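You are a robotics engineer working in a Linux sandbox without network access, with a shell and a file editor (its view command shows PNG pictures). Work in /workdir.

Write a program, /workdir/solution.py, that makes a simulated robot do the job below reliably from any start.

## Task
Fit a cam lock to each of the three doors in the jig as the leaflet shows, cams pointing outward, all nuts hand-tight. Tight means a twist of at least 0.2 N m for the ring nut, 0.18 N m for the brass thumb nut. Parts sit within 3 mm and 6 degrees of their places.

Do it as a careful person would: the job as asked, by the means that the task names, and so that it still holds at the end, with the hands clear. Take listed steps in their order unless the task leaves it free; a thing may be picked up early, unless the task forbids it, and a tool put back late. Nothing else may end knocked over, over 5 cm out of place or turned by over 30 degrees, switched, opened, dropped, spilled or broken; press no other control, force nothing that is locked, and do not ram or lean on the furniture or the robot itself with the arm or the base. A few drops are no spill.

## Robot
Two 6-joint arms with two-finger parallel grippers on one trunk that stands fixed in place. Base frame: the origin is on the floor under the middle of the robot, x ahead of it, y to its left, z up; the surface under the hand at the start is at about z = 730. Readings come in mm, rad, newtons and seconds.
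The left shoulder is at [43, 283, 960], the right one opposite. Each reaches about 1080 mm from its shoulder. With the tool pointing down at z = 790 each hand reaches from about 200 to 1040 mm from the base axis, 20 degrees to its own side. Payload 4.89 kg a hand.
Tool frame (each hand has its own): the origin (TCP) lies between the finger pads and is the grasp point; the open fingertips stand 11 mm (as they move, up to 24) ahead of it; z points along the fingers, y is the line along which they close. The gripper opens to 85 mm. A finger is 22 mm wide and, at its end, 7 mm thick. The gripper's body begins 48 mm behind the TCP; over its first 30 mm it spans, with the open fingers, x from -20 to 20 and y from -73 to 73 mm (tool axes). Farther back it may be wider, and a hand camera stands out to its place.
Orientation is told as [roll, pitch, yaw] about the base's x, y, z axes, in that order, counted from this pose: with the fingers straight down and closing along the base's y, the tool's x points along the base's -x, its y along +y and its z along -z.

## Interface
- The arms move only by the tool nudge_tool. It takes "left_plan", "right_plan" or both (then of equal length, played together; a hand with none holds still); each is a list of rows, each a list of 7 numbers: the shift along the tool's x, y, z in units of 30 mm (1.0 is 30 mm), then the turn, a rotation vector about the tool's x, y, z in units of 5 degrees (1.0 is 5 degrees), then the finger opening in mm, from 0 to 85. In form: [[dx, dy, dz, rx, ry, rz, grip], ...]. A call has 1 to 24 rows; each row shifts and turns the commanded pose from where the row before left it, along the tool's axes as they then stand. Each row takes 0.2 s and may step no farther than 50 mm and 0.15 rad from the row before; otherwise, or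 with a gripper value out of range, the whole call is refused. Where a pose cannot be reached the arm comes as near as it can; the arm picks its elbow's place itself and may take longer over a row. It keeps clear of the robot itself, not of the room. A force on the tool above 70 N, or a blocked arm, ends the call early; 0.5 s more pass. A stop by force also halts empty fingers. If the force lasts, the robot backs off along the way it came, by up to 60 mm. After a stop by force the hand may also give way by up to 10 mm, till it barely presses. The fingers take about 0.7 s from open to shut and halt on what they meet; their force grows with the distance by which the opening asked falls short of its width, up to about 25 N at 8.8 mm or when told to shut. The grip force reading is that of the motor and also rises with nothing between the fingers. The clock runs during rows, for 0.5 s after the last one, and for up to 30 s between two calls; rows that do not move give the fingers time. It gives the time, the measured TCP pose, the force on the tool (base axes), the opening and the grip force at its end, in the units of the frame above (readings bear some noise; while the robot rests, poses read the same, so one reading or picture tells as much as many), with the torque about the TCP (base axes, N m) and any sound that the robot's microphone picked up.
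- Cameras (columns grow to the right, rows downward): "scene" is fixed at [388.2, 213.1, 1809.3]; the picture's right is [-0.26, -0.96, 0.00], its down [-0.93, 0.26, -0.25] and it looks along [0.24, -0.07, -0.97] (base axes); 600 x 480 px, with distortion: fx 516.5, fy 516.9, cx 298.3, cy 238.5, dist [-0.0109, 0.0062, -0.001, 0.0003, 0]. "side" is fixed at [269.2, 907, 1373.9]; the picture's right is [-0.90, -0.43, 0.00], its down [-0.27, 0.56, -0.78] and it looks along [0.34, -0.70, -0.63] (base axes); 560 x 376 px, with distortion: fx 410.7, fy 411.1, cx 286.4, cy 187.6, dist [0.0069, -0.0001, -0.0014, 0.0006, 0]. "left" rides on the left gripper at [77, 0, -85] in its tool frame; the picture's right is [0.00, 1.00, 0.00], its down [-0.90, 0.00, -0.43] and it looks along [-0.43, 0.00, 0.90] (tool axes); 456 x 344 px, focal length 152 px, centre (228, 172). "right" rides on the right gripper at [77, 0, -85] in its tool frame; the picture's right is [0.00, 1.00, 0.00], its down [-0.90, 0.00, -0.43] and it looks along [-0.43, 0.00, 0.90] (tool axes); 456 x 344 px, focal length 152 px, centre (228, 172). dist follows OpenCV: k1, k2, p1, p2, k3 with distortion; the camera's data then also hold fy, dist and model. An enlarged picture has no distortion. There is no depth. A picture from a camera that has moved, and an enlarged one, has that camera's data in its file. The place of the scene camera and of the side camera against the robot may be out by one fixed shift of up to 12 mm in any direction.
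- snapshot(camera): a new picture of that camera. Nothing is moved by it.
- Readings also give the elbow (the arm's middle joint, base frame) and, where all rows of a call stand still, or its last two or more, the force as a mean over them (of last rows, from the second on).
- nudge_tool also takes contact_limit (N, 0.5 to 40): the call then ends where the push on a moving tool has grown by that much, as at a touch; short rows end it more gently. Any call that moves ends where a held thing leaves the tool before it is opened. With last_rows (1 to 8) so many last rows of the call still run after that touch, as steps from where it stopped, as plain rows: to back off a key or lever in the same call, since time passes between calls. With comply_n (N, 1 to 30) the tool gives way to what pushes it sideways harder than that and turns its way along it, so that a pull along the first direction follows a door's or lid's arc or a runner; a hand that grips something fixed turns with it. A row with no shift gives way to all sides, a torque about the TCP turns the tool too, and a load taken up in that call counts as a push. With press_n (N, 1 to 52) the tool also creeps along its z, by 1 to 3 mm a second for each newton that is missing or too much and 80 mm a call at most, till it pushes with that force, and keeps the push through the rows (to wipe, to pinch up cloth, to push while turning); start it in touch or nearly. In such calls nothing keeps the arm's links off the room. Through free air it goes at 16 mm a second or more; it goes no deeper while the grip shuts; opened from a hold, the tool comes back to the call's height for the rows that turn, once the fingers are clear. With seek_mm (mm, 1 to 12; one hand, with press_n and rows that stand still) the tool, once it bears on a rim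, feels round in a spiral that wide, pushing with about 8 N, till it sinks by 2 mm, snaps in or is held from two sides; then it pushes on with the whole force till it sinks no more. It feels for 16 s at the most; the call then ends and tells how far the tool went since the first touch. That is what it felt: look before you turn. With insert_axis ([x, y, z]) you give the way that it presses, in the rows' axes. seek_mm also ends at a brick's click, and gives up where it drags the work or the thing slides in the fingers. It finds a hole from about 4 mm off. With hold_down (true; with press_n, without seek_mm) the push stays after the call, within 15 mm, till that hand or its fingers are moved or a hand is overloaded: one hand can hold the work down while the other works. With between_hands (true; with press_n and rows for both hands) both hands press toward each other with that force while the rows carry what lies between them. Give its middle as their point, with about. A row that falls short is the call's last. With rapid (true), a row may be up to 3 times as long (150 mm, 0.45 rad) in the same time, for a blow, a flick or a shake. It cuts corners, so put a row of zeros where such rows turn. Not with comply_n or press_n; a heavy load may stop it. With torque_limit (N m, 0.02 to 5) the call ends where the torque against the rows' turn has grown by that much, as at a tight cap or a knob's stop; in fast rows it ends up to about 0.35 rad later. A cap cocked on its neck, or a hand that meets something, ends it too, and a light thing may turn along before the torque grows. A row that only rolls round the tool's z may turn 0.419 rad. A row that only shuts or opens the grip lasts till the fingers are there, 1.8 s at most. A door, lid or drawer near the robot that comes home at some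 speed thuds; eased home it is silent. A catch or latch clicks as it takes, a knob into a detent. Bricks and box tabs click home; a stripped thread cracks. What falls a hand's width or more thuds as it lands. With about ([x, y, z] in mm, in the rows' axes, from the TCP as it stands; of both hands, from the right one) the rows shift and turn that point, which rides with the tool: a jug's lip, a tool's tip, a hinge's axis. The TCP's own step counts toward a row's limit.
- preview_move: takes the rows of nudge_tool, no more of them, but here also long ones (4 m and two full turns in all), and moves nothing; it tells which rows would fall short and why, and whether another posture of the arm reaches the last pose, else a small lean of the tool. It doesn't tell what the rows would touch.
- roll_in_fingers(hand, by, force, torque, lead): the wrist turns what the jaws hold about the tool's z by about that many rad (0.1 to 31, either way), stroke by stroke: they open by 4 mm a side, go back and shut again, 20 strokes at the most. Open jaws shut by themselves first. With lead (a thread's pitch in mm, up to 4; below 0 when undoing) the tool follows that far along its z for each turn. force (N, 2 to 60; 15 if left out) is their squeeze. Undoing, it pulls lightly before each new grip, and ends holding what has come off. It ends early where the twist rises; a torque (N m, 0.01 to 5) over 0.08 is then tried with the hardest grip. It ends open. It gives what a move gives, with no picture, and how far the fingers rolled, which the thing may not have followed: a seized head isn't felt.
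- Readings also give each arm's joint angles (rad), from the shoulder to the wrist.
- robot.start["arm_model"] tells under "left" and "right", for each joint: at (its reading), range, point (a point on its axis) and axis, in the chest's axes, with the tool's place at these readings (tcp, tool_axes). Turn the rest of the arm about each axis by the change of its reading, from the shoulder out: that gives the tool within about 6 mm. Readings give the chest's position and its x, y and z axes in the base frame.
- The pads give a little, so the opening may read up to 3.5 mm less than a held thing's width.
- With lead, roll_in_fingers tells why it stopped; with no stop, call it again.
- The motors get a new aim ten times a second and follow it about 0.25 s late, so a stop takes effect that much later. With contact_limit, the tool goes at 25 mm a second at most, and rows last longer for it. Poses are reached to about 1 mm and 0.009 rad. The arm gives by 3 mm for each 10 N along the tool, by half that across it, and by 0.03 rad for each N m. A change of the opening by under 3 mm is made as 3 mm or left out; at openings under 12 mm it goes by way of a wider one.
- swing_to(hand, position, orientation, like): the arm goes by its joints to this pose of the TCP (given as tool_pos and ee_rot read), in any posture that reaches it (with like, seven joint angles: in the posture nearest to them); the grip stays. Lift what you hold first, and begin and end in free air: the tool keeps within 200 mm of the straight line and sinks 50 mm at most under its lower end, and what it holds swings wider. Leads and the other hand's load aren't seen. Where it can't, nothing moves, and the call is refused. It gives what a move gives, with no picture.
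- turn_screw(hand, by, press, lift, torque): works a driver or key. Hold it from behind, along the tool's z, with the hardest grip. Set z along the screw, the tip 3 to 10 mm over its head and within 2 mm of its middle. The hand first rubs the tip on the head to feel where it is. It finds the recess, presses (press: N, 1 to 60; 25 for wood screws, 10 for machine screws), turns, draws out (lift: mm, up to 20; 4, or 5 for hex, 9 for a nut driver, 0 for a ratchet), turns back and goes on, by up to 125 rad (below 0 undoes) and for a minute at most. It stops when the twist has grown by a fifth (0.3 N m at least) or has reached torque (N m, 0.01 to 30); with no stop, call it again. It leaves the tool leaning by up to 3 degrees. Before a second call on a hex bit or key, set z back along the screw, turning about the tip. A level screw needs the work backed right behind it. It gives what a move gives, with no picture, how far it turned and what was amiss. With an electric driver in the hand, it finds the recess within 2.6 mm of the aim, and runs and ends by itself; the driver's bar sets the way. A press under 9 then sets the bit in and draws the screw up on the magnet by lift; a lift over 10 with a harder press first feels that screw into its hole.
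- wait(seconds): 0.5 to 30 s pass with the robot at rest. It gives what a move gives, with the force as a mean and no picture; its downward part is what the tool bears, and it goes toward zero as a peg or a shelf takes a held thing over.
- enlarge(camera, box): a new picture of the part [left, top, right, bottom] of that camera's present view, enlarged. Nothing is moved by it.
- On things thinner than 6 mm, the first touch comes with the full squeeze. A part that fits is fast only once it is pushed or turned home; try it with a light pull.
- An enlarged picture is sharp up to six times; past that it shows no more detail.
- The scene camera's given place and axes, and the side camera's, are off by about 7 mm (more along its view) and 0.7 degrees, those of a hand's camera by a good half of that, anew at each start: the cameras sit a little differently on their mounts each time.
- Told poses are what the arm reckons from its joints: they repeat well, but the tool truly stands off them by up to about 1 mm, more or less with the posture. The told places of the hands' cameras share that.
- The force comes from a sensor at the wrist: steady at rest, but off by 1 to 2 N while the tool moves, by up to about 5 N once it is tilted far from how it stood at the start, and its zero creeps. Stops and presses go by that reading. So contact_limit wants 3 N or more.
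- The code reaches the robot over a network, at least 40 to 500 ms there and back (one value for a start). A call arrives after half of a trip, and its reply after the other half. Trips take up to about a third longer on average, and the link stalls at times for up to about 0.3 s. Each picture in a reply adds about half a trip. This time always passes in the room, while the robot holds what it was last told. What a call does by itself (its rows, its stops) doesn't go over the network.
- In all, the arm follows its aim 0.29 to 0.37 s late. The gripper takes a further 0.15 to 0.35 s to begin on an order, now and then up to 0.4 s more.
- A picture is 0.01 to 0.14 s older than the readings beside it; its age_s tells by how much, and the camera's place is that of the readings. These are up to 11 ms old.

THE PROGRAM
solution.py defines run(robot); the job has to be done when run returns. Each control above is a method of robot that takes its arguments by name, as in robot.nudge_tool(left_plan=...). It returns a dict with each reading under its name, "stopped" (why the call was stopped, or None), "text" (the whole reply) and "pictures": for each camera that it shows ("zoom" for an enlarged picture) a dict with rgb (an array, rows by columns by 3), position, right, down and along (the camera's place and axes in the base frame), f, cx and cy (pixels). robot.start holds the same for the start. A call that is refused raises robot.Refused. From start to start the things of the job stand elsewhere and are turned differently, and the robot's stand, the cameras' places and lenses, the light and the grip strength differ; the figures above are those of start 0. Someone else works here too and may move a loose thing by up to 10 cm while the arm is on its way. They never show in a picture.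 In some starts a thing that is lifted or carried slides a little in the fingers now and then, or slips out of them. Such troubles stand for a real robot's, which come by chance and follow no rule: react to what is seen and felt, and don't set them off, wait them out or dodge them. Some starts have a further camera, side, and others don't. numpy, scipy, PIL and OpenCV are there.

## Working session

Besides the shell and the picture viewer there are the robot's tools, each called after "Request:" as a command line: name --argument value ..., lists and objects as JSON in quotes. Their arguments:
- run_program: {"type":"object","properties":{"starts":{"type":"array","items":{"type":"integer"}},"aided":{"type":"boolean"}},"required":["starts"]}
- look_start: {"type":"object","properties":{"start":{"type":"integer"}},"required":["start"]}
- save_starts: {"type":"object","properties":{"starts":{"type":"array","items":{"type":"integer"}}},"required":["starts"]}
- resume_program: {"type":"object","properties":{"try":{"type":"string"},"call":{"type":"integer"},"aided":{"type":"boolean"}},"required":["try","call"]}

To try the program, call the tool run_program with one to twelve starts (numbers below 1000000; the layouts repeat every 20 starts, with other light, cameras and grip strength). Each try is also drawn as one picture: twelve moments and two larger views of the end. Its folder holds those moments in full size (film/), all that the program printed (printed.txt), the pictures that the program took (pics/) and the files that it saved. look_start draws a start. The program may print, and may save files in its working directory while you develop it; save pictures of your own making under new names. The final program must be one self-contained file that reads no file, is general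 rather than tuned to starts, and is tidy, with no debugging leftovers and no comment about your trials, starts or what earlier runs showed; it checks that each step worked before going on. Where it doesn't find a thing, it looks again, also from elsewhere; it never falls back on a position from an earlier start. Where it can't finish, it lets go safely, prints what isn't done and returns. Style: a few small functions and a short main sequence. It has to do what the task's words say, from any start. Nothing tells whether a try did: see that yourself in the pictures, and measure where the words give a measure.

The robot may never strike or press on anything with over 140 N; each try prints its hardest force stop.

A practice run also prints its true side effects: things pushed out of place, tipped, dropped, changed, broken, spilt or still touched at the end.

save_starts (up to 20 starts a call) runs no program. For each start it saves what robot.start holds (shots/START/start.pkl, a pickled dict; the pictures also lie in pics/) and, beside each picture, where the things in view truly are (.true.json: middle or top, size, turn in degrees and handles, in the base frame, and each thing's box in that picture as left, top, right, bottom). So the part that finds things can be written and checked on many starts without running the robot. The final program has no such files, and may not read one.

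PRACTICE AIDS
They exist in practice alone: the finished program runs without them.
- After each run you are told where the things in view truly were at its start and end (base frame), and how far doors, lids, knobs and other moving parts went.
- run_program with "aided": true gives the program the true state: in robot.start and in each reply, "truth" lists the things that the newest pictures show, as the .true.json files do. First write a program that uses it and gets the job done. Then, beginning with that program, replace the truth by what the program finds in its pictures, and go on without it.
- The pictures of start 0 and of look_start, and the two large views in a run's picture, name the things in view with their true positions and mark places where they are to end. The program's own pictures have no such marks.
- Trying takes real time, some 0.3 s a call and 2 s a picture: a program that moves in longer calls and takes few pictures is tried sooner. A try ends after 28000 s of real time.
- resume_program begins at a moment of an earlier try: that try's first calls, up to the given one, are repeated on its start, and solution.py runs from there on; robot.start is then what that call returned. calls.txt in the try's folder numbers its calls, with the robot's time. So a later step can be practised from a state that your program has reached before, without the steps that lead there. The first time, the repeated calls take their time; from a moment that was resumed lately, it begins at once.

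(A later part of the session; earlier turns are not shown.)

View /workdir/runs/033_start213/film.png

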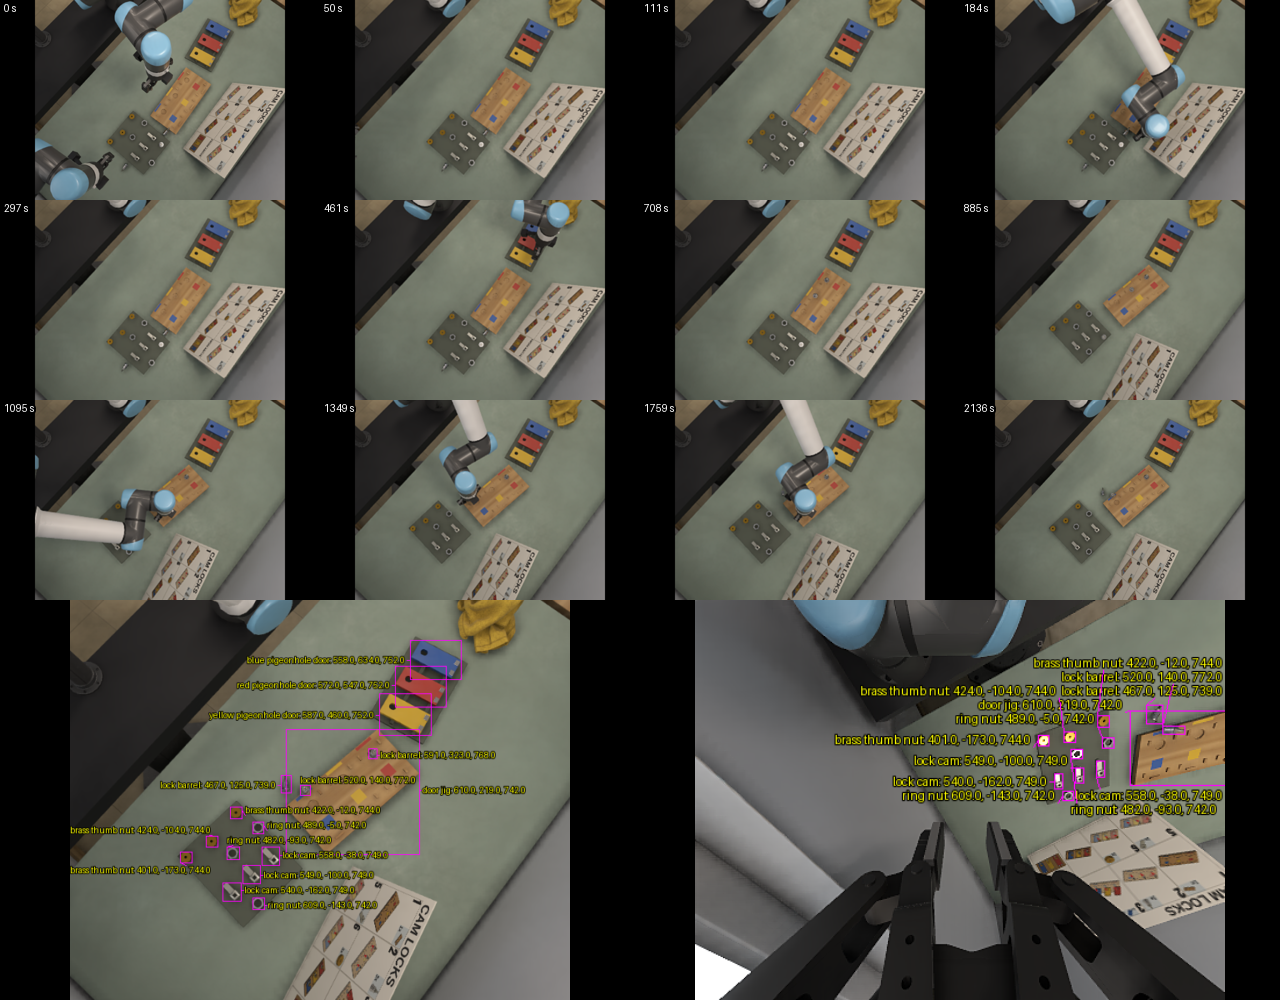

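```bash
cd /workdir && ls && cat runs/033_start213/printed.txt | head -60 && wc -l runs/033_start213/calls.txt && head -5 runs/033_start213/calls.txt
```

```text
__pycache__
build.sh
dev.py
dev_collect.py
ds.py
e1.py
e2.py
ed.py
hm.py
listt.py
lv.py
meas.py
mont.py
off.py
old
pics
reach.py
rep.sh
runs
shots
solution.py
src
src_031
start0
t1.py
t10.py
t11.py
t12.py
t13.py
t14.py
t15.py
t16.py
t17.py
t18.py
t19.py
t2.py
t20.py
t21.py
t22.py
t23.py
t24.py
t25.py
t26.py
t27.py
t28.py
t29.py
t2s.py
t3.py
t30.py
t31.py
t32.py
t33.py
t34.py
t35.py
t4.py
t40.py
t41.py
t42.py
t43.py
t44.py
t45.py
t46.py
t47.py
t5.py
t50.py
t51.py
t52.py
t53.py
t54.py
t55.py
t56.py
t57.py
t58.py
t59.py
t6.py
t60.py
t61.py
t62.py
t7.py
t8.py
t9.py
tmp
vt.py
vw.py
x1.py
x2.py
x3.py
x4.py
x5.py
x6.py
x7.py
Trying again: the lock barrel is not where it was seen.
Trying again: no lock barrel was found.
Trying again: the lock barrel does not go home.
Trying again: the lock barrel does not go home.
Trying again: the lock barrel does not go home.
Trying again: the lock barrel does not go home.
Trying again: the lock barrel does not go home.
Trying again: the lock barrel does not go home.
Trying again: the lock barrel does not go home.
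Trying again: the lock barrel does not go home.
Trying again: the lock barrel does not go home.
Trying again: the lock barrel does not go home.
Stopped: the lock barrel does not go home. Not done: lock barrel 3, door 1, door 2, door 3, ring nut 1, ring nut 2, ring nut 3, cam 1, cam 2, cam 3, thumb nut 1, thumb nut 2, thumb nut 3.
1333 runs/033_start213/calls.txt
1 3.1 s nudge_tool
2 7.1 s nudge_tool
3 7.2 s enlarge
4 7.4 s enlarge
5 12.8 s nudge_tool
```

```bash
cd /workdir && cat src/a_head.py src/b_cam.py src/d_arm.py
```

```text
"""Fit a cam lock to each of the three doors in the jig, in the order of the leaflet.

The steps are: lock barrels into the jig, each door onto the station of its colour, ring nuts, cams, thumb nuts.
Things are found by laying the edges of their shapes on those in the pictures: first from afar with the scene
camera, then closely with a hand camera. The main sequence is at the end of the file.

Lengths are in mm and poses are 4 x 4 matrices in the base frame.
"""
import collections
import contextlib
import copy
import functools
import itertools
from dataclasses import dataclass

import cv2
import numpy as np
from scipy import ndimage
from scipy.spatial import ConvexHull
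from scipy.spatial.transform import Rotation

DEG = np.pi / 180
UP = np.array([0., 0., 1.])


class Failed(Exception):
    """A step did not work."""


# ---------------------------------------------------------------- geometry

def shift(x=0., y=0., z=0.):
    pose = np.eye(4)
    pose[:3, 3] = x, y, z
    return pose


def turn(x=0., y=0., z=0.):
    pose = np.eye(4)
    pose[:3, :3] = Rotation.from_rotvec([x, y, z]).as_matrix()
    return pose


def frame(origin, z, x):
    """The pose at origin with this z axis and its x axis as near to x as it can be."""
    z = unit(z)
    y = unit(np.cross(z, x))
    pose = np.eye(4)
    pose[:3] = np.c_[np.cross(y, z), y, z, origin]
    return pose


def mean_pose(poses):
    mean = np.mean(poses, 0)
    return frame(mean[:3, 3], mean[:3, 2], mean[:3, 0])


def unit(v):
    return v / np.maximum(np.linalg.norm(v, axis=-1, keepdims=True), 1e-9)


def apply(pose, points):
    return np.asarray(points, float) @ pose[:3, :3].T + pose[:3, 3]


def inverse(pose):
    return np.linalg.inv(pose)


def rotation_vector(pose):
    return Rotation.from_matrix(pose[:3, :3]).as_rotvec()


def tilt(pose):
    return np.arccos(np.clip(pose[2, 2], -1, 1))


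def yaw(pose):
    return np.arctan2(pose[1, 0], pose[0, 0])


def wrap(angle, period=2 * np.pi):
    return (angle + period / 2) % period - period / 2


def heading(angle):
    return np.array([np.cos(angle), np.sin(angle), 0.])


def distance(a, b):
    return np.linalg.norm(np.subtract(a, b), axis=-1)


# ---------------------------------------------------------------- cameras

def blur(image, sigma):
    return cv2.GaussianBlur(image.astype(np.float32), (0, 0), sigma)


def picture_pose(picture):
    return frame(picture['position'], np.array(picture['along']), np.array(picture['right']))


class Camera:
    """A fixed camera, or the one on an arm's hand. fix corrects its told pose."""

    def __init__(self, robot, name, arm=None):
        self.robot, self.name, self.arm, self.fix = robot, name, arm, np.eye(4)
        picture = robot.start['pictures'][name]
        self.f, self.centre = picture['f'], np.array([picture['cx'], picture['cy']])
        self.size = np.array(picture['rgb'].shape[1::-1])
        self.mounts = []
        self.told(picture)

    @property
    def carrier(self):
        return self.arm.tool if self.arm else np.eye(4)

    def told(self, picture):
        """The told pose of a picture, steadied by the arm's own reading."""
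        self.mounts.append(inverse(self.carrier) @ picture_pose(picture))
        return self.carrier @ mean_pose([self.mounts[-1], mean_pose(self.mounts)])

    def look(self, point, radius):
        """An enlarged view of what lies within radius of the point."""
        seen = apply(inverse(self.carrier @ mean_pose(self.mounts) @ self.fix), point)
        half = self.size / self.size[1] * np.clip(radius * self.f / seen[2], self.size[1] / 12, self.size[1] / 2 - 1)
        middle = np.clip(seen[:2] / seen[2] * self.f + self.centre, half, self.size - half)
        box = [int(round(x)) for x in (*(middle - half), *(middle + half))]
        return View(self.robot.enlarge(camera=self.name, box=box)['pictures']['zoom'], self)


# ---------------------------------------------------------------- arms

SIDE_WALL, BACK_WALL = -550, 1040       # y and x that the arms keep clear of


def fingertip(opening):
    """How far the fingertips stand ahead of the TCP."""
    return np.sqrt(57.5 ** 2 - (opening / 2 - 5.5) ** 2) - 33


def block(low, high, spacing):
    """Points all over the faces of a box."""
    axes = [np.linspace(a, b, int(np.ceil((b - a) / spacing)) + 1) for a, b in zip(low, high)]
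    points = np.stack(np.meshgrid(*axes), -1).reshape(-1, 3)
    return points[((points == low) | (points == high)).any(1)]


PALM = np.vstack([block((-22, -68, -95), (22, 68, -46), 7), block((-44, -44, -300), (44, 44, -72), 11),
                  block((44, -22, -125), (102, 22, -64), 7)])


@functools.lru_cache(None)
def hand_points(opening, width):
    """Points on the hand, in the tool frame, with the room that its fingers sweep in closing on this width."""
    tip = fingertip(width)
    finger = np.vstack([block((-11, width / 2 + 2, tip - 32), (11, opening / 2 + 7, tip), 2.5),
                        block((-8, opening / 2 + 7, tip - 32), (8, opening / 2 + 13, tip - 7), 3),
                        block((-20, width / 2, -48), (20, opening / 2 + 32, tip - 32), 6)])
    return np.vstack([finger, finger * [1, -1, 1], PALM])


class Arm:
    """One arm with its gripper and hand camera. Moves are reckoned from the measured pose."""

    def __init__(self, robot, side):
        self.robot, self.side, self.reply, self.grip = robot, side, robot.start, 85.
        self.sign = 1 if side == 'left' else -1
        self.shoulder = robot.start['arm_model'][side]['point'][0] + np.array(robot.start['chest position'])
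        self.camera = Camera(robot, side, self)
        self.parking = self.hand(self.shoulder + ([200, 190, 240] if side == 'left' else [250, 30, 240]))
        self.part, self.held = None, None       # the part in its fingers, and its pose in the tool frame

    def read(self, name):
        return np.array(self.reply[f'{self.side}_{name}'])

    @property
    def tool(self):
        pose = shift(*self.read('tool_pos'))
        pose[:3, :3] = Rotation.from_euler('xyz', self.read('ee_rot')).as_matrix() @ np.diag([-1., 1., -1.])
        return pose

    @property
    def width(self):
        return float(self.read('gripper_width'))

    def blinds(self):
        """The planes of the finger pads, which hide things from the camera."""
        half, tip = self.width / 2, fingertip(min(self.width, 85))
        pads = [block((-11, half + .3, tip - 38), (11, half + 7.5, tip), 99) * [1, side, 1] for side in (1, -1)]
        return [ConvexHull(apply(self.tool, pad)).equations for pad in pads]

    def body(self, pose, opening, width):
        """Points on the hand, the wrist and the forearm's end with the tool at pose."""
        _, inner, across = self.wrist(pose[:3, 3], pose[:3, 2])
        housings = [inner + aside * self.sign * across + 80 * sphere(60) for aside in (0, 127)]
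        return np.vstack([apply(pose, hand_points(opening, width)), *housings])

    def wrist(self, point, z):
        """The middles of the two wrist joints, and the axis of the shoulder, elbow and inner wrist joint."""
        outer = point - 242 * z
        out = (outer - self.shoulder)[:2]
        bearing = np.arctan2(out[1], out[0]) + self.sign * np.arcsin(133.3 / max(np.linalg.norm(out), 140))
        across = heading(bearing + np.pi / 2)
        return outer, outer - 100 * unit(np.cross(z, across)), across

    def hand(self, point, z=-UP, roll=0.):
        """The tool pose at point with the fingers along z and the last joint at roll."""
        outer, inner, _ = self.wrist(np.array(point, float), unit(z))
        return frame(point, z, inner - outer) @ turn(z=roll)

    def over(self, point, offset, z=-UP, roll=0.):
        """The tool pose from which the point lies at offset."""
        pose = self.hand(point, z, roll)
        for _ in range(3):
            pose = self.hand(point - pose[:3, :3] @ offset, z, roll)
        return pose

    def roll(self, pose):
        return yaw(inverse(self.hand(pose[:3, 3], pose[:3, 2])) @ pose)

    def stretch(self, pose):
        _, inner, across = self.wrist(pose[:3, 3], pose[:3, 2])
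        return np.linalg.norm(np.cross(inner - self.shoulder, across))

    def effort(self, point):
        """How far the arm has to stretch to work at the point."""
        return self.stretch(self.hand(point + 70 * UP))

    def reaches(self, pose):
        _, inner, across = self.wrist(pose[:3, 3], pose[:3, 2])
        forearm = inner + 127 * self.sign * across
        return (250 < self.stretch(pose) < 800 and abs(self.roll(pose)) < 168 * DEG
                and abs(across @ pose[:3, 2]) < np.sin(72 * DEG) and forearm[1] > SIDE_WALL + 70)

    def path(self, start, goal, step=45.):
        """Poses along a straight line, with the last joint kept within its range."""
        rolls = self.roll(start), self.roll(goal)
        swing = np.hypot(np.arccos(np.clip(start[:3, 2] @ goal[:3, 2], -1, 1)), rolls[1] - rolls[0])
        count = int(max(distance(start[:3, 3], goal[:3, 3]) / step, swing / .14)) + 1
        while True:
            poses = [self.hand(start[:3, 3] * (1 - t) + goal[:3, 3] * t, start[:3, 2] * (1 - t) + goal[:3, 2] * t,
                               rolls[0] * (1 - t) + rolls[1] * t) for t in np.linspace(0, 1, count + 1)]
            if all(np.linalg.norm(rotation_vector(inverse(a) @ b)) < .148 for a, b in zip(poses, poses[1:])):
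                return poses[1:]
            count += 1

    def play(self, steps, rest=0, **how):
        """Make these steps, each in the tool's own axes. Gives the reason for an early stop, or None."""
        rows = [np.r_[step[:3, 3] / 30, rotation_vector(step) / (5 * DEG), self.grip].tolist()
                for step in steps + [np.eye(4)] * rest]
        for first in range(0, len(rows), 24):
            self.reply = self.robot.nudge_tool(**{f'{self.side}_plan': rows[first:first + 24]}, **how)
            if self.reply['stopped']:
                break
        return self.reply['stopped']

    def move(self, *goals, step=45., rest=2, **how):
        poses = [pose for start, goal in zip((self.tool,) + goals, goals) for pose in self.path(start, goal, step)]
        return self.play([inverse(a) @ b for a, b in zip([self.tool] + poses, poses)], rest, **how)

    def spin(self, angle, step=.41, **how):
        """Turn about the tool's axis, clockwise as the wrist sees it."""
        count = int(abs(angle) / step) + 1
        return self.play([turn(z=angle / count)] * count, **how)

    def go(self, *goals):
        """Move through free air."""
        for way in (goals, goals[-1:]):
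            stopped = self.move(*way)
            if stopped:
                raise Failed(f'the {self.side} arm was {stopped.split(";")[0]}')
            if distance(self.tool[:3, 3], goals[-1][:3, 3]) < 8:
                return
        raise Failed(f'the {self.side} arm did not get there')

    def settle(self, goal, within=.25):
        """Make up for the small error that a move leaves."""
        for _ in range(4):
            error = inverse(self.tool) @ goal
            if np.linalg.norm(error[:3, 3]) < within and np.linalg.norm(rotation_vector(error)) < .006:
                break
            self.go(goal)

        self.grip = float(np.clip(opening, 0, 85))
        self.play([], rest=3)
```

```bash
cd /workdir && cat src/f_bench.py
```

```text
# ---------------------------------------------------------------- the bench

class Relief:
    """The height of what stands on the bench, on a grid of 1 mm."""

    CORNER = np.array([100, -800])

    def __init__(self, table):
        self.heights = np.full((1200, 1800), table, np.float32)
        self.heights[BACK_WALL - self.CORNER[0]:] = self.heights[:, :SIDE_WALL - self.CORNER[1]] = table + 500

    def add(self, points):
        cells = points[:, :2] - self.CORNER
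        low = np.maximum(np.floor(cells.min(0)).astype(int), 0)
        patch = self.heights[low[0]:int(cells[:, 0].max()) + 2, low[1]:int(cells[:, 1].max()) + 2]
        mask = np.zeros(patch.shape, np.uint8)
        cv2.fillConvexPoly(mask, cv2.convexHull(np.rint((cells - low)[:, ::-1]).astype(np.int32)), 1)
        np.maximum(patch, mask * points[:, 2].max(), out=patch, casting='unsafe')

    def widened(self, margin):
        wider = copy.copy(self)
        wider.heights = cv2.dilate(self.heights, cv2.getStructuringElement(cv2.MORPH_ELLIPSE, (2 * margin + 1,) * 2))
        return wider

    def at(self, points):
        cells = np.clip(np.rint(points[..., :2] - self.CORNER).astype(int), 0, np.array(self.heights.shape) - 1)
        return self.heights[cells[..., 0], cells[..., 1]]

    def clearance(self, points):
        return (points[:, 2] - self.at(points)).min()


class Bench:
    """The two arms, and what is known of the things on the bench."""

    def __init__(self, robot):
        self.robot, self.scene = robot, Camera(robot, 'scene')
        self.arms = [Arm(robot, 'right'), Arm(robot, 'left')]
        self.working = None     # the arm that is over the bench
        self.table = 730.
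        self.jig, self.hues = None, None
        self.fixtures = []      # outlines of the leaflet, the doors' rack and the mat
        self.loose, self.fitted = [], [{} for _ in STATIONS]
        self.refuted = []       # parts that a close look did not bear out
        self.awkward = []       # places where a part could not be gripped

    def seat(self, kind, station):
        return self.jig @ shift(STATIONS[station], -36, 0) @ shift(*kind.seat)

    def parts(self):
        return self.loose + [part for stack in self.fitted for part in stack.values()]

    def hiding(self, part, point=None, within=70):
        """The planes of the other parts near this one, or near a point."""
        point = part.middle if part else point
        return [planes for other in self.parts() if other is not part and distance(other.middle, point) < within
                for planes in other.planes]

    def relief(self, margin=0, without=None):
        """The relief of all that is known, but for one part, widened by a margin."""
        relief = Relief(self.table)
        blocks = [apply(self.jig, corners) for corners in JIG_BLOCKS] if self.jig is not None else []
        for points in self.fixtures + blocks + [apply(part.pose, corners) + margin * UP for part in self.parts()
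                                                if part is not without for corners in part.kind.shape.corners]:
            relief.add(points)
        return relief.widened(margin)

    # -------- getting about

    def spare_height(self, arm, poses, relief):
        """By how much the hand and its load clear the tallest parts and all else that is known, at these poses."""
        spare = np.inf
        for pose in poses:
            points = arm.body(pose, round(max(arm.width, arm.grip)) + 2, 16)
            if arm.part:
                points = np.vstack([points, apply(pose @ arm.held, arm.part.kind.shape.points)])
            spare = min(spare, relief.clearance(points) - 5, points[:, 2].min() - self.table - 66)
        return spare

    def travel(self, arm, goal):
        """Rise as far as is needed, go across and come down on goal."""
        start, relief = arm.tool, self.relief(8)
        for height in min(start[2, 3], goal[2, 3]) + np.arange(0, 330, 8):
            tops = [shift(z=max(height - pose[2, 3], 0)) @ pose for pose in (start, goal)]
            if self.spare_height(arm, [tops[0]] + arm.path(*tops, 20), relief) >= 0:
                break
        else:
            raise Failed('no clear way')
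        corners = [top for top, end in zip(tops, (start, goal)) if top[2, 3] > end[2, 3]]
        arm.go(*corners, goal)

    def nearest(self, point):
        return min(self.arms, key=lambda arm: arm.effort(point))

    def use(self, arm):
        """Clear the bench for this arm, or for the scene camera if it is None."""
        if self.working not in (arm, None):
            self.travel(self.working, self.working.parking)
        self.working = arm

    def close_views(self, arm, point, radius, roll=0., offsets=((45, 70), (-10, 0), (45, -70))):
        """Views of the point from several sides, with the last joint as near to roll as the room allows."""
        self.use(arm)
        relief, choices = self.relief(8), []
        for trial in [roll, *np.arange(-160, 161, 40) * DEG]:
            poses = [arm.over(point, (*offset, 45 + radius), roll=trial) for offset in offsets]
            lifts = [max(-self.spare_height(arm, [pose], relief), 0) for pose in poses]
            poses = [shift(z=lift + .1) @ pose for lift, pose in zip(lifts, poses)]
            choices.append((sum(not arm.reaches(pose) for pose in poses), max(lifts) / 30 + abs(trial - roll), poses))
        poses = [pose for pose in min(choices, key=lambda choice: choice[:2])[2] if arm.reaches(pose)]
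        if len(poses) < 2:
            raise Failed('cannot get a look')
        if distance(poses[-1][:3, 3], arm.tool[:3, 3]) < distance(poses[0][:3, 3], arm.tool[:3, 3]):
            poses.reverse()
        views = []
        for pose in poses:
            self.travel(arm, pose)
            views.append(arm.camera.look(point, radius))
        return views

    # -------- finding things

    def get_bearings(self):
        """Find the jig and what stands about, and make the three cameras agree."""
        for arm in self.arms:
            arm.go(shift(z=max(1000 - arm.tool[2, 3], 0)) @ arm.tool, arm.parking)
        overview = self.scene.look(np.array([650, 150, self.table]), 2000)
        if not any(self.find_jig(view) for view in itertools.chain([overview], map(self.look_out, self.arms))):
            raise Failed('the jig was not found')
        self.find_leaflet(overview)
        self.jig = mean_pose([self.calibrate(arm) for arm in self.arms])
        self.table = self.jig[2, 3] - 20
        self.calibrate_scene()
        self.find_leaflet(overview)
        self.survey()
        rack = [apply(part.pose, oblong(120, 170, 0)) for part in self.loose if part.kind is DOOR]
        self.fixtures += rack + self.find_mat(overview)

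    def look_out(self, arm):
        """A wide view of the bench from a hand."""
        self.use(arm)
        self.travel(arm, arm.hand(np.array([520, 100 + 80 * arm.sign, self.table + 300])))
        return arm.camera.look(np.array([650, 150, self.table]), 2000)

    def find_jig(self, overview):
        """Note the jig and the colours of its stations, if the view shows it. Tells whether it did."""
        woods = [(area, middle) for area, middle in overview.blobs(35, 14, .2, self.table + 20)
                 if area > 9000 and 350 < middle[0] < 950]
        for _, middle in sorted(woods, key=lambda blob: abs(blob[0] - 48000)):
            view = overview.camera.look(middle, 190)
            pose, backing = sight_jig(view, level(range(0, 360, 2)), middle)
            if backing > .38:
                patches = [view.colours_at(apply(pose, [x, 22, 0]), 10)[0] for x in STATIONS]
                self.jig, self.hues = pose, [np.median(wrap(hues - 120, 360) + 120) for hues in patches]
                return True
        return False

    def calibrate_scene(self):
        """Correct the scene camera's told pose by a view of the jig's marks."""
        self.use(None)
        middle = apply(self.jig, JIG.middle)
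        view = self.scene.look(middle, 190)
        seen, backing = sight_jig(view, frame(0 * UP, UP, self.jig[:3, 0]) @ level(range(-3, 4)), middle)
        if backing > .38:
            start = shift(*(self.jig - seen)[:3, 3] @ view.told[:3, :3])
            x = align(JIG, [view], lambda x: [inverse(view.told @ start @ shift(*x[:3]) @ turn(*x[3:])) @ self.jig],
                      (9, 9, 9, .012, .012, .012), (5, 4, 3, 2, 1, .7))
            self.scene.fix = start @ shift(*x[:3]) @ turn(*x[3:])

    def find_leaflet(self, overview):
        """Note the leaflet, which leans behind the jig, as a thing to keep clear of."""
        leaning = [turn(z=side * DEG) @ turn(x=58 * DEG) for side in range(-116, -63, 2)]
        centre = np.array([self.jig[0, 3] + 270, self.jig[1, 3], self.table + 126])
        guesses = search(LEAFLET, [overview], leaning, centre, (120, 120, 0), 5.)
        pose, _ = best_fit(LEAFLET, [overview], guesses, reach=4,
                           spread=(30, 30, 1, .01, .01, .1), reaches=(20, 15, 10, 8, 6, 4), axes=np.eye(4))
        self.fixtures = [apply(pose, oblong(436, 4, 2, y=y)) for y in range(0, 303, 3)]

    def find_mat(self, overview):
        """The outline of the mat under the small parts, in a list that is empty if it is not seen."""
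        small = [part.middle[:2] for part in self.loose if part.kind is not DOOR]
        if not small:
            return []
        centre = np.r_[np.median(small, 0), self.table + 8]
        guesses = search(MAT, [overview], level(range(0, 180, 2)), centre, (90, 90, 0), 3.)
        pose, backing = best_fit(MAT, [overview], guesses, reach=3,
                                 spread=(5, 5, .01, .001, .001, .05), reaches=(6, 5, 4, 3))
        if backing <= .35:
            return []
        view = self.scene.look(pose[:3, 3], 170)
        return [apply(refine(MAT, [view], pose, (3, 3, .01, .001, .001, .02), (4, 3, 2, 1.5)), oblong(240, 200, 0))]

    def calibrate(self, arm):
        """Correct a hand camera's told pose by views of the jig's marks. Gives the jig's pose."""
        self.use(arm)
        near = min((apply(self.jig, [x, -20, 0]) for x in STATIONS), key=lambda point: distance(point, arm.shoulder))
        middle, across = (2 * near + self.jig[:3, 3]) / 3, arm.wrist(near, -UP)[2]
        self.travel(arm, arm.over(near, (0, 0, 180)))
        views = [arm.camera.look(middle, 130)]
        guesses = search(JIG, views, [frame(0 * UP, UP, self.jig[:3, 0]) @ spin for spin in level(range(-3, 4))],
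                         apply(self.jig, JIG.middle), (44, 44, 0), 2.)
        rough, _ = best_fit(JIG, views, guesses, reach=1.5, spread=(9, 9, 9, .001, .001, .05), reaches=(5, 4, 3, 2))
        for roll, lean, aside in ((140, 0, 80), (140, 0, -80), (70, .55, 0), (30, -.55, 0), (0, 0, -80), (0, 0, 80),
                                  (-30, .55, 0), (-70, -.55, 0), (-140, 0, 80), (-140, 0, -80)):
            pose = arm.over(near, (20, aside, 105), lean * across - UP, roll * DEG)
            if arm.reaches(pose) and self.relief(8).clearance(arm.body(pose, 85, 85)) > 10:
                self.travel(arm, pose)
                views.append(arm.camera.look(near, 85))

        def poses(x):
            return shift(*x[:3]) @ turn(*x[3:6]), rough @ shift(*x[6:9]) @ turn(z=x[9])

        def seen(x):
            fix, jig = poses(x)
            return [inverse(view.told @ fix) @ jig for view in views]
        x = align(JIG, views, seen, (5, 5, 5, .01, .01, .01, 9, 9, 9, .03), (12, 10, 8, 7, 6, 5, 4, 3, *NEAR))
        arm.camera.fix, jig = poses(x)
        if support(JIG, views, jig) < .4:
            raise Failed(f'the {arm.side} camera does not agree with itself')
        return jig

    def find_doors(self, view):
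        """Note the missing doors that the view shows plainly. Gives the doubtful ones, each with its credit."""
        doubtful = []
        for hue in self.hues:
            blobs = [blob for blob in view.blobs(hue, 7, .4, self.table + 26) if 2500 < blob[0] < 11000]
            for _, middle in sorted(blobs, key=lambda blob: abs(blob[0] - 6500)):
                if all(part.hue != hue for part in self.parts()):
                    close = view.camera.look(middle, 110)
                    guesses = search(DOOR.shape, [close], DOOR.turns, middle - 5 * UP, (36, 36, 0), 2.)
                    pose, backing = best_fit(DOOR.shape, [close], guesses, reach=1, spread=(4, 4, .1, .01, .01, .1),
                                             reaches=(4, 3, 2, 1), axes=np.eye(4))
                    if backing > DOOR.far:
                        self.adopt(Part(DOOR, pose, hue))
                    else:
                        doubtful.append((1 + backing, Part(DOOR, shift(z=14) @ pose, hue)))
        return doubtful

    def inspect(self, arm, part):
        """Measure a loose part and its close neighbours with a hand camera. Gives the views."""
        neighbours = [other for other in self.loose if other is not part and DOOR not in (part.kind, other.kind)
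                      and distance(other.points, part.middle).min() < 38]
        self.refuted.append(part)
        views = self.close_views(arm, part.middle, part.kind.shape.radius + (32 if neighbours else 18))
        for thing in [part] + neighbours:
            centre = thing.middle - np.ptp(thing.points[:, 2]) / 6 * UP
            found = locate(thing.kind, views, centre, (21, 21, 16), self.hiding(thing) if thing is not part else ())
            if found and not any(other.doubles(found) for stack in self.fitted for other in stack.values()):
                thing.pose = found.pose
            elif thing is part:
                self.loose.remove(part)
                raise Failed(f'the {part.kind.name} is not where it was seen')
        self.refuted.pop()
        self.loose = [other for other in self.loose if other is part or not part.doubles(other)]
        return views

    def missing(self):
        """The kinds of which not all three parts are known."""
        counts = collections.Counter(part.kind for part in self.parts())
        return [kind for kind in (DOOR, THUMB, RING, CAM, BARREL) if counts[kind] < 3]

    def adopt(self, part):
        """Note a loose part if such a one is missing and no other is in its place. Tells whether it did."""
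        rivals = [other for other in self.parts() if distance(part.middle, other.middle) < 18 or part.doubles(other)]
        if rivals or part.kind not in self.missing() or self.nearest(part.middle).effort(part.middle) > 830:
            return False
        self.loose.append(part)
        return True

    def scan(self, camera, tile):
        """Note the missing small parts that one tile shows plainly. Gives the doubtful ones, each with its credit."""
        view, relief, around, doubtful = camera.look(tile, 130), self.relief(), self.relief(8), []
        brass = [middle for area, middle in view.blobs(45, 15, .5, tile[2]) if 250 < area < 1000]
        for kind in [kind for kind in self.missing() if kind is not DOOR]:
            small = [part for part in self.parts() if part.kind is not DOOR and distance(part.middle, tile) < 200]
            for part in small:
                view.erase(part.points)
            found = [(*recognise(kind, view, spot), spot) for spot in [*view.spots(tile), *brass]
                     if np.abs(spot - tile).max() < 80 and around.at(spot) < self.table + 70
                     and all(distance(spot[:2], part.points[:, :2]).min() > 6 for part in small)]
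            for part, credit, spot in sorted(found, key=lambda fit: -fit[1]):
                if credit > .6:
                    ground = max(np.median(relief.at(part.points)), self.table + 8)
                    ray = part.middle - view.pose[:3, 3]
                    part.pose = shift(*ray / ray[2] * (ground - part.points[:, 2].min())) @ part.pose
                    misses = sum(gone.kind is kind and distance(part.middle, gone.middle) < 22 for gone in self.refuted)
                    wary = any(gone.kind is kind for gone in self.refuted)
                    if credit > (1.4 if wary else 1) and not misses and around.at(spot) < self.table + 19:
                        self.adopt(part)
                    else:
                        doubtful.append((credit * .8 ** misses, part))
        return doubtful

    def verify(self, doubtful):
        """Take a close look at the likeliest of these finds, as long as parts of their kind are missing."""
        vain = []
        for _, part in sorted(doubtful, key=lambda find: -find[0]):
            tried = any(other.kind is part.kind and distance(other.middle, part.middle) < 15 for other in vain)
            if len(vain) < 8 and not tried and self.adopt(part):
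                try:
                    self.inspect(self.nearest(part.middle), part)
                except Failed:
                    self.loose = [other for other in self.loose if other is not part]
                    vain.append(part)

    def survey(self, known=()):
        """Find the loose parts with the scene camera, and any that are still missing with the hand cameras."""
        self.use(None)
        self.loose = list(known)
        doubtful = self.find_doors(self.scene.look(self.jig[:3, 3], 2000))
        tiles = np.array(list(itertools.product(range(400, 1000, 150), range(-420, 700, 150), [self.table + 15])))
        tiles = sorted(tiles, key=lambda tile: distance(tile[:2], [650, self.jig[1, 3] - 270]))
        for tile in tiles:
            if set(self.missing()) - {DOOR}:
                doubtful += self.scan(self.scene, tile)
        self.verify(doubtful)
        doubtful = []
        for tile in tiles[::-1] if DOOR in self.missing() else tiles:
            arm = self.nearest(tile)
            lookout = arm.over(tile, (0, 0, 160))
            if self.missing() and arm.reaches(lookout) and self.spare_height(arm, [lookout], self.relief(8)) > 0:
                self.use(arm)
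                self.travel(arm, lookout)
                doubtful += self.find_doors(arm.camera.look(tile, 300)) + self.scan(arm.camera, tile)
        self.verify(doubtful)
```

```bash
cd /workdir && awk '$2>690 && $2<900' runs/033_start213/calls.txt | tr '\n' ';' ; echo; ls runs/033_start213 runs/033_start213/film; ls runs/033_start213/pics | wc -l
```

```text
454 694.2 s nudge_tool;455 694.3 s enlarge;456 694.5 s enlarge;457 694.8 s enlarge;458 695.1 s enlarge;459 695.4 s enlarge;460 698.2 s enlarge;461 701.6 s enlarge;462 703.0 s enlarge;463 704.2 s enlarge;464 704.5 s enlarge;465 705.2 s enlarge;466 705.5 s enlarge;467 705.8 s enlarge;468 706.2 s enlarge;469 706.6 s enlarge;470 706.9 s enlarge;471 707.2 s enlarge;472 707.5 s enlarge;473 708.5 s enlarge;474 708.8 s enlarge;475 709.1 s enlarge;476 709.4 s enlarge;477 709.6 s enlarge;478 710.4 s enlarge;479 711.4 s enlarge;480 711.7 s enlarge;481 712.3 s enlarge;482 712.6 s enlarge;483 712.8 s enlarge;484 714.7 s enlarge;485 717.5 s enlarge;486 718.8 s enlarge;487 719.1 s enlarge;488 719.7 s enlarge;489 722.4 s enlarge;490 722.6 s enlarge;491 727.5 s nudge_tool;492 727.6 s enlarge;493 729.9 s nudge_tool;494 730.0 s enlarge;495 731.8 s nudge_tool;496 731.9 s enlarge;497 738.2 s nudge_tool;498 738.4 s enlarge;499 740.4 s nudge_tool;500 740.7 s enlarge;501 743.0 s nudge_tool;502 743.2 s enlarge;503 749.5 s nudge_tool;504 749.7 s enlarge;505 751.3 s nudge_tool;506 751.4 s enlarge;507 753.0 s nudge_tool;508 753.2 s enlarge;509 758.9 s nudge_tool;510 759.0 s enlarge;511 762.0 s nudge_tool;512 762.1 s enlarge;513 764.9 s nudge_tool;514 766.4 s nudge_tool;515 771.1 s nudge_tool;516 771.3 s enlarge;517 772.8 s nudge_tool;518 774.4 s nudge_tool;519 775.5 s nudge_tool;520 778.3 s nudge_tool;521 779.6 s nudge_tool;522 779.8 s enlarge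;523 781.5 s nudge_tool;524 781.6 s enlarge;525 783.2 s nudge_tool;526 783.3 s enlarge;527 786.8 s nudge_tool;528 786.9 s enlarge;529 788.6 s nudge_tool;530 788.7 s enlarge;531 790.3 s nudge_tool;532 790.4 s enlarge;533 795.0 s nudge_tool;534 798.8 s nudge_tool;535 798.9 s enlarge;536 799.1 s enlarge;537 804.5 s nudge_tool;538 809.6 s nudge_tool;539 809.8 s enlarge;540 810.0 s enlarge;541 817.5 s nudge_tool;542 820.9 s nudge_tool;543 821.0 s enlarge;544 821.2 s enlarge;545 826.8 s nudge_tool;546 831.6 s nudge_tool;547 831.7 s enlarge;548 831.9 s enlarge;549 838.8 s nudge_tool;550 842.9 s nudge_tool;551 843.1 s enlarge;552 843.3 s enlarge;553 848.0 s nudge_tool;554 848.1 s enlarge;555 848.3 s enlarge;556 850.4 s nudge_tool;557 850.5 s enlarge;558 850.7 s enlarge;559 854.2 s nudge_tool;560 858.8 s nudge_tool;561 858.9 s enlarge;562 859.1 s enlarge;563 861.6 s nudge_tool;564 861.7 s enlarge;565 861.9 s enlarge;566 866.7 s nudge_tool;567 869.9 s nudge_tool;568 870.0 s enlarge;569 870.2 s enlarge;570 874.3 s nudge_tool;571 879.3 s nudge_tool;572 879.4 s enlarge;573 879.6 s enlarge;574 885.1 s nudge_tool;575 889.1 s nudge_tool;576 889.2 s enlarge;577 889.4 s enlarge;578 894.2 s nudge_tool;579 894.4 s enlarge;580 894.6 s enlarge;581 897.5 s nudge_tool;
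runs/033_start213:
calls.txt
film
film.png
pics
printed.txt
solution.py

runs/033_start213/film:
00_0s.png
01_50s.png
02_111s.png
03_184s.png
04_297s.png
05_461s.png
06_708s.png
07_885s.png
08_1095s.png
09_1349s.png
10_1759s.png
11_2136s.png
1160
```

```bash
cd /workdir && cat src/i_main.py src/h_fit.py
```

```text
# ---------------------------------------------------------------- the job

def fitter_for(bench, station):
    """The arm at work if it reaches the station well, else the nearer one."""
    seat = bench.seat(BARREL, station)[:3, 3]
    return min(bench.arms, key=lambda arm: max(arm.effort(seat), 765) + (arm is not bench.working))


def look_at_station(bench, kind, station):
    """The part of this kind that lies on or over its seat, or None."""
    arm = fitter_for(bench, station)
    middle = apply(bench.seat(kind, station), kind.shape.middle) + 6 * UP
    views = bench.close_views(arm, middle, kind.shape.radius + 16, arm.roll(arm.tool))
    part = locate(kind, views, middle, (8, 8, 12), bench.hiding(None, middle))
    if part and kind is DOOR:
        part.hue = bench.hues[station]
    return part


def make_safe(bench):
    """Put down what is held, or else open the fingers where they are, and lift them clear."""
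    arm = bench.working
    if arm and arm.part and arm.width > arm.part.kind.width - 3:
        with contextlib.suppress(Failed):
            return put_down(bench, arm)
    if arm:
        with contextlib.suppress(Failed):       # the arm may be at the end of its reach
            let_go(arm, max(arm.grip, arm.width + 10, 30))


def take_again(bench, part):
    """Grip a nut that is already on its thread."""
    arm = bench.working
    grasp = plan_grasp(bench, arm, part, part.kind.period, [0])
    if not grasp:
        raise Failed(f'there is no way to grip the {part.kind.name}')
    bench.loose.append(part)
    pick_up(bench, arm, part, grasp, [])


def recover(bench, kind, station):
    """After a mishap, see where things are. Gives the part if it has come to its seat, or a nut to its thread."""
    make_safe(bench)
    part = look_at_station(bench, kind, station)
    if part and sits(bench, part, station, THREADS[kind].length if kind in THREADS else 0):
        return part
    bench.survey([part] if part else [])
    return None


def fit(bench, kind, station, begun):
    """Bring a part of this kind to its seat, or go on with the one that is begun, and see that it is there."""
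    if not begun:
        mount(bench, fetch(bench, kind, station), station)
    elif kind in THREADS:
        take_again(bench, begun)
    if kind in THREADS:
        screw_down(bench, bench.working, station)
    let_go(bench.working, kind.width + 12)
    part = look_at_station(bench, kind, station)
    if not (part and sits(bench, part, station)):
        raise Failed(f'the {kind.name} is not on its seat')
    bench.fitted[station][kind] = part


def check_cams(bench):
    """See that tightening has left each cam pointing outward."""
    for station, stack in enumerate(bench.fitted):
        cam = stack[CAM]
        views = bench.close_views(fitter_for(bench, station), cam.middle, 45)
        cam.pose, backing = best_fit(CAM.shape, views, [bench.seat(CAM, station)], bench.hiding(cam),
                                     spread=(2, 2, .5, .01, .01, .2))
        if backing < .75 * CAM.near or not sits(bench, cam, station):
            del stack[CAM]
    if undone(bench):
        raise Failed('a cam does not point outward')


def undone(bench, stations=range(3)):
    """The steps that remain, in the order of the leaflet."""
    return [(kind, station) for kind in (BARREL, DOOR, RING, CAM, THUMB) for station in stations
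            if kind not in bench.fitted[station]]


def assemble(bench):
    """Take the steps in turn, and try again where one goes wrong."""
    stations = sorted(range(3), key=lambda station: -bench.arms[0].effort(bench.seat(BARREL, station)[:3, 3]))
    mishaps, troubled = collections.Counter(), False
    while undone(bench):
        step = undone(bench, stations)[0]
        try:
            fit(bench, *step, recover(bench, *step) if troubled else None)
            troubled = False
        except Failed as trouble:
            mishaps[step], troubled = mishaps[step] + 1, True
            if mishaps[step] == 12:
                raise
            print(f'Trying again: {trouble}.')


def run(robot):
    bench = Bench(robot)
    try:
        bench.get_bearings()
        assemble(bench)
        check_cams(bench)
        bench.use(None)
        print('All three locks are fitted.')
    except (Failed, robot.Refused) as trouble:
        left = ', '.join(f'{kind.name} {station + 1}' for kind, station in undone(bench))
        print(f'Stopped: {trouble}. Not done: {left or "clearing the hands"}.')
        with contextlib.suppress(Failed, robot.Refused):
            make_safe(bench)
            bench.use(None)


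# ---------------------------------------------------------------- fitting the parts

def fitting_pose(arm, kind, seat, held):
    """The tool pose that brings a part, held so, to its seat, or None."""
    poses = [seat @ spin @ inverse(held) for spin in level(range(0, 360, kind.symmetry))]
    return min((pose for pose in poses if arm.reaches(pose) and arm.reaches(shift(z=55) @ pose)),
               key=lambda pose: abs(arm.roll(pose) + 45 * DEG), default=None)


def choose(bench, kind, station):
    """The next part for a station, the arm that is to fit it, and the arm that can pick it up."""
    seat = bench.seat(kind, station)[:3, 3]
    parts = [part for part in bench.loose if part.kind is kind and part.hue in (None, bench.hues[station])]
    if not parts:
        raise Failed(f'no {kind.name} was found')

    def trouble(arm, part):
        return (3 * max(arm.effort(seat) - 760, 0) + max(arm.effort(part.middle) - 750, 0)
                + 20 * (arm is not bench.working) + 20 * (tilt(part.pose) > .4) + arm.effort(part.middle) / 100
                + 60 * sum(distance(part.middle, place) < 15 for place in bench.awkward)
                - 50 * (distance(part.middle, seat) < 70))
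    fitter, part = min(itertools.product(bench.arms, parts), key=lambda pair: trouble(*pair))
    return part, fitter, fitter if fitter.effort(part.middle) < 780 else bench.nearest(part.middle)


def stand_up(bench, arm, part, views):
    """Move a part that lies awkwardly to where it is easier to take, with whichever arm can grip or else push it."""
    kind = part.kind
    period = 10 if kind is BARREL and tilt(part.pose) > 10 * DEG else 15 if kind is THUMB else kind.period
    upright, sideways = range(-30, 67, 6), [*range(72, 115, 6), *range(-114, -71, 6)]
    overturned = [] if kind in (BARREL, DOOR) else [[138], [144], [162, 180, -162]]
    for leans in upright, sideways, *overturned:
        for picker in sorted(bench.arms, key=lambda other: other is not arm):
            grasp = plan_grasp(bench, picker, part, period, leans, (0, 4, 7))
            if grasp and picker is not arm and picker.effort(part.middle) < 780:
                arm, views = picker, bench.inspect(picker, part)
                grasp = plan_grasp(bench, arm, part, period, leans, (0, 4, 7))
            if grasp and picker is arm:
                pick_up(bench, arm, part, grasp, views)
                return put_down(bench, arm)
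    for pusher in sorted(bench.arms, key=lambda other: other is not arm):
        way = plan_shove(bench, pusher, part)
        if way:
            return shove(bench, pusher, part, *way)
    bench.awkward.append(part.middle)
    raise Failed(f'there is no way to grip the {kind.name}')


def fetch(bench, kind, station):
    """Pick up a part in a grasp in which it can be fitted. Gives the arm that holds it."""
    part, fitter, arm = choose(bench, kind, station)
    for _ in range(5):
        views = bench.inspect(arm, part)
        if arm is fitter and (kind is not BARREL or tilt(part.pose) < 10 * DEG):
            grasp = plan_grasp(bench, arm, part, kind.period, [0],
                               suits=lambda held: fitting_pose(arm, kind, bench.seat(kind, station), held) is not None)
            if grasp:
                pick_up(bench, arm, part, grasp, views)
                return arm
        stand_up(bench, arm, part, views)
        arm = fitter
    raise Failed(f'the {kind.name} does not stand')


def sits(bench, part, station, above=0.):
    """Whether the part is on its seat, or straight over it by no more than above."""
    kind, error = part.kind, inverse(bench.seat(part.kind, station)) @ part.pose
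    return (np.hypot(*error[:2, 3]) < (3 if kind in (BARREL, DOOR) else 4) and -2 < error[2, 3] < 2 + above
            and tilt(error) < {BARREL: 4, DOOR: 4, CAM: 15}.get(kind, 8 + above) * DEG
            and (kind in THREADS or abs(wrap(yaw(error) / DEG, kind.symmetry)) < 6))


def sight_seat(bench, arm, station):
    """Look past the held part at its station. Gives the part's pose where it enters, and where it ends."""
    kind, stack = arm.part.kind, bench.fitted[station]
    roll = arm.roll(fitting_pose(arm, kind, bench.seat(kind, station), arm.held))
    pocket, on_jig = bench.seat(BARREL, station), kind in (BARREL, DOOR)
    height, radius = (10, 62) if on_jig else (30, 30)
    views = bench.close_views(arm, pocket[:3, 3] + height * UP, radius, roll, ((35, 65), (35, -65)))
    jig = bench.jig
    if on_jig:
        jig = refine(JIG, views, jig, (1, 1, 1, .001, .001, .002), others=bench.hiding(None, pocket[:3, 3], 150))
    seat = jig @ inverse(bench.jig) @ bench.seat(kind, station)
    if kind is BARREL:
        return seat, seat
    barrel = stack[BARREL]
    barrel.pose, backing = best_fit(BARREL.shape, views, [barrel.pose], bench.hiding(barrel),
                                    spread=(1, 1, .5, .01, .01, .05))
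    if kind is DOOR and not (backing > BARREL.near and sits(bench, barrel, station)):
        del stack[BARREL]
        raise Failed('the lock barrel is not as it was put')
    entry = shift(*(apply(barrel.pose, 32 * UP) - pocket[:3, 3])[:2]) @ bench.seat(kind, station)
    if kind is CAM:
        entry = entry @ turn(z=wrap(yaw(barrel.pose) - yaw(entry), np.pi) / 2)
    return entry, seat if kind is DOOR else entry


def height_over(arm, seat):
    """How far the held part is above its seat."""
    return (arm.tool @ arm.held - seat)[2, 3]


def feel_home(arm, seat, height):
    """Slide the held part round in short steps under a light push, till it sinks to this height over its seat."""
    centre = arm.tool
    for radius, angle in [(0, 0), *itertools.product((1, 2), np.arange(0, 360, 45) * DEG)]:
        if height_over(arm, seat) > height + 2.5:
            aim = shift(*radius * heading(angle) + (arm.tool - centre)[2, 3] * UP) @ centre
            arm.move(aim, step=.5, press_n=6)


def mount(bench, arm, station):
    """Lower the held part to its seat, or a nut to the start of its thread."""
    kind = arm.part.kind
    entry, seat = sight_seat(bench, arm, station)
    hover = shift(z=bench.table + 68 - seat[2, 3])
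    bench.travel(arm, hover @ fitting_pose(arm, kind, entry, arm.held))
    check_hold(arm)
    first, last = (fitting_pose(arm, kind, pose, arm.held) for pose in (entry, seat))
    if first is None or last is None or np.pi - tilt(last) > 8 * DEG:
        raise Failed(f'the {kind.name} has turned in the fingers')
    arm.settle(hover @ first)
    arm.move(shift(z=12) @ first, shift(z=7) @ last, shift(z=-3) @ last, step=1.5, contact_limit=4)
    expected = THREADS[kind].length if kind in THREADS else 0
    feel_home(arm, seat, expected)
    if abs(height_over(arm, seat) - expected) > 2.5:
        arm.go(hover @ last)
        raise Failed(f'the {kind.name} does not go home')
```

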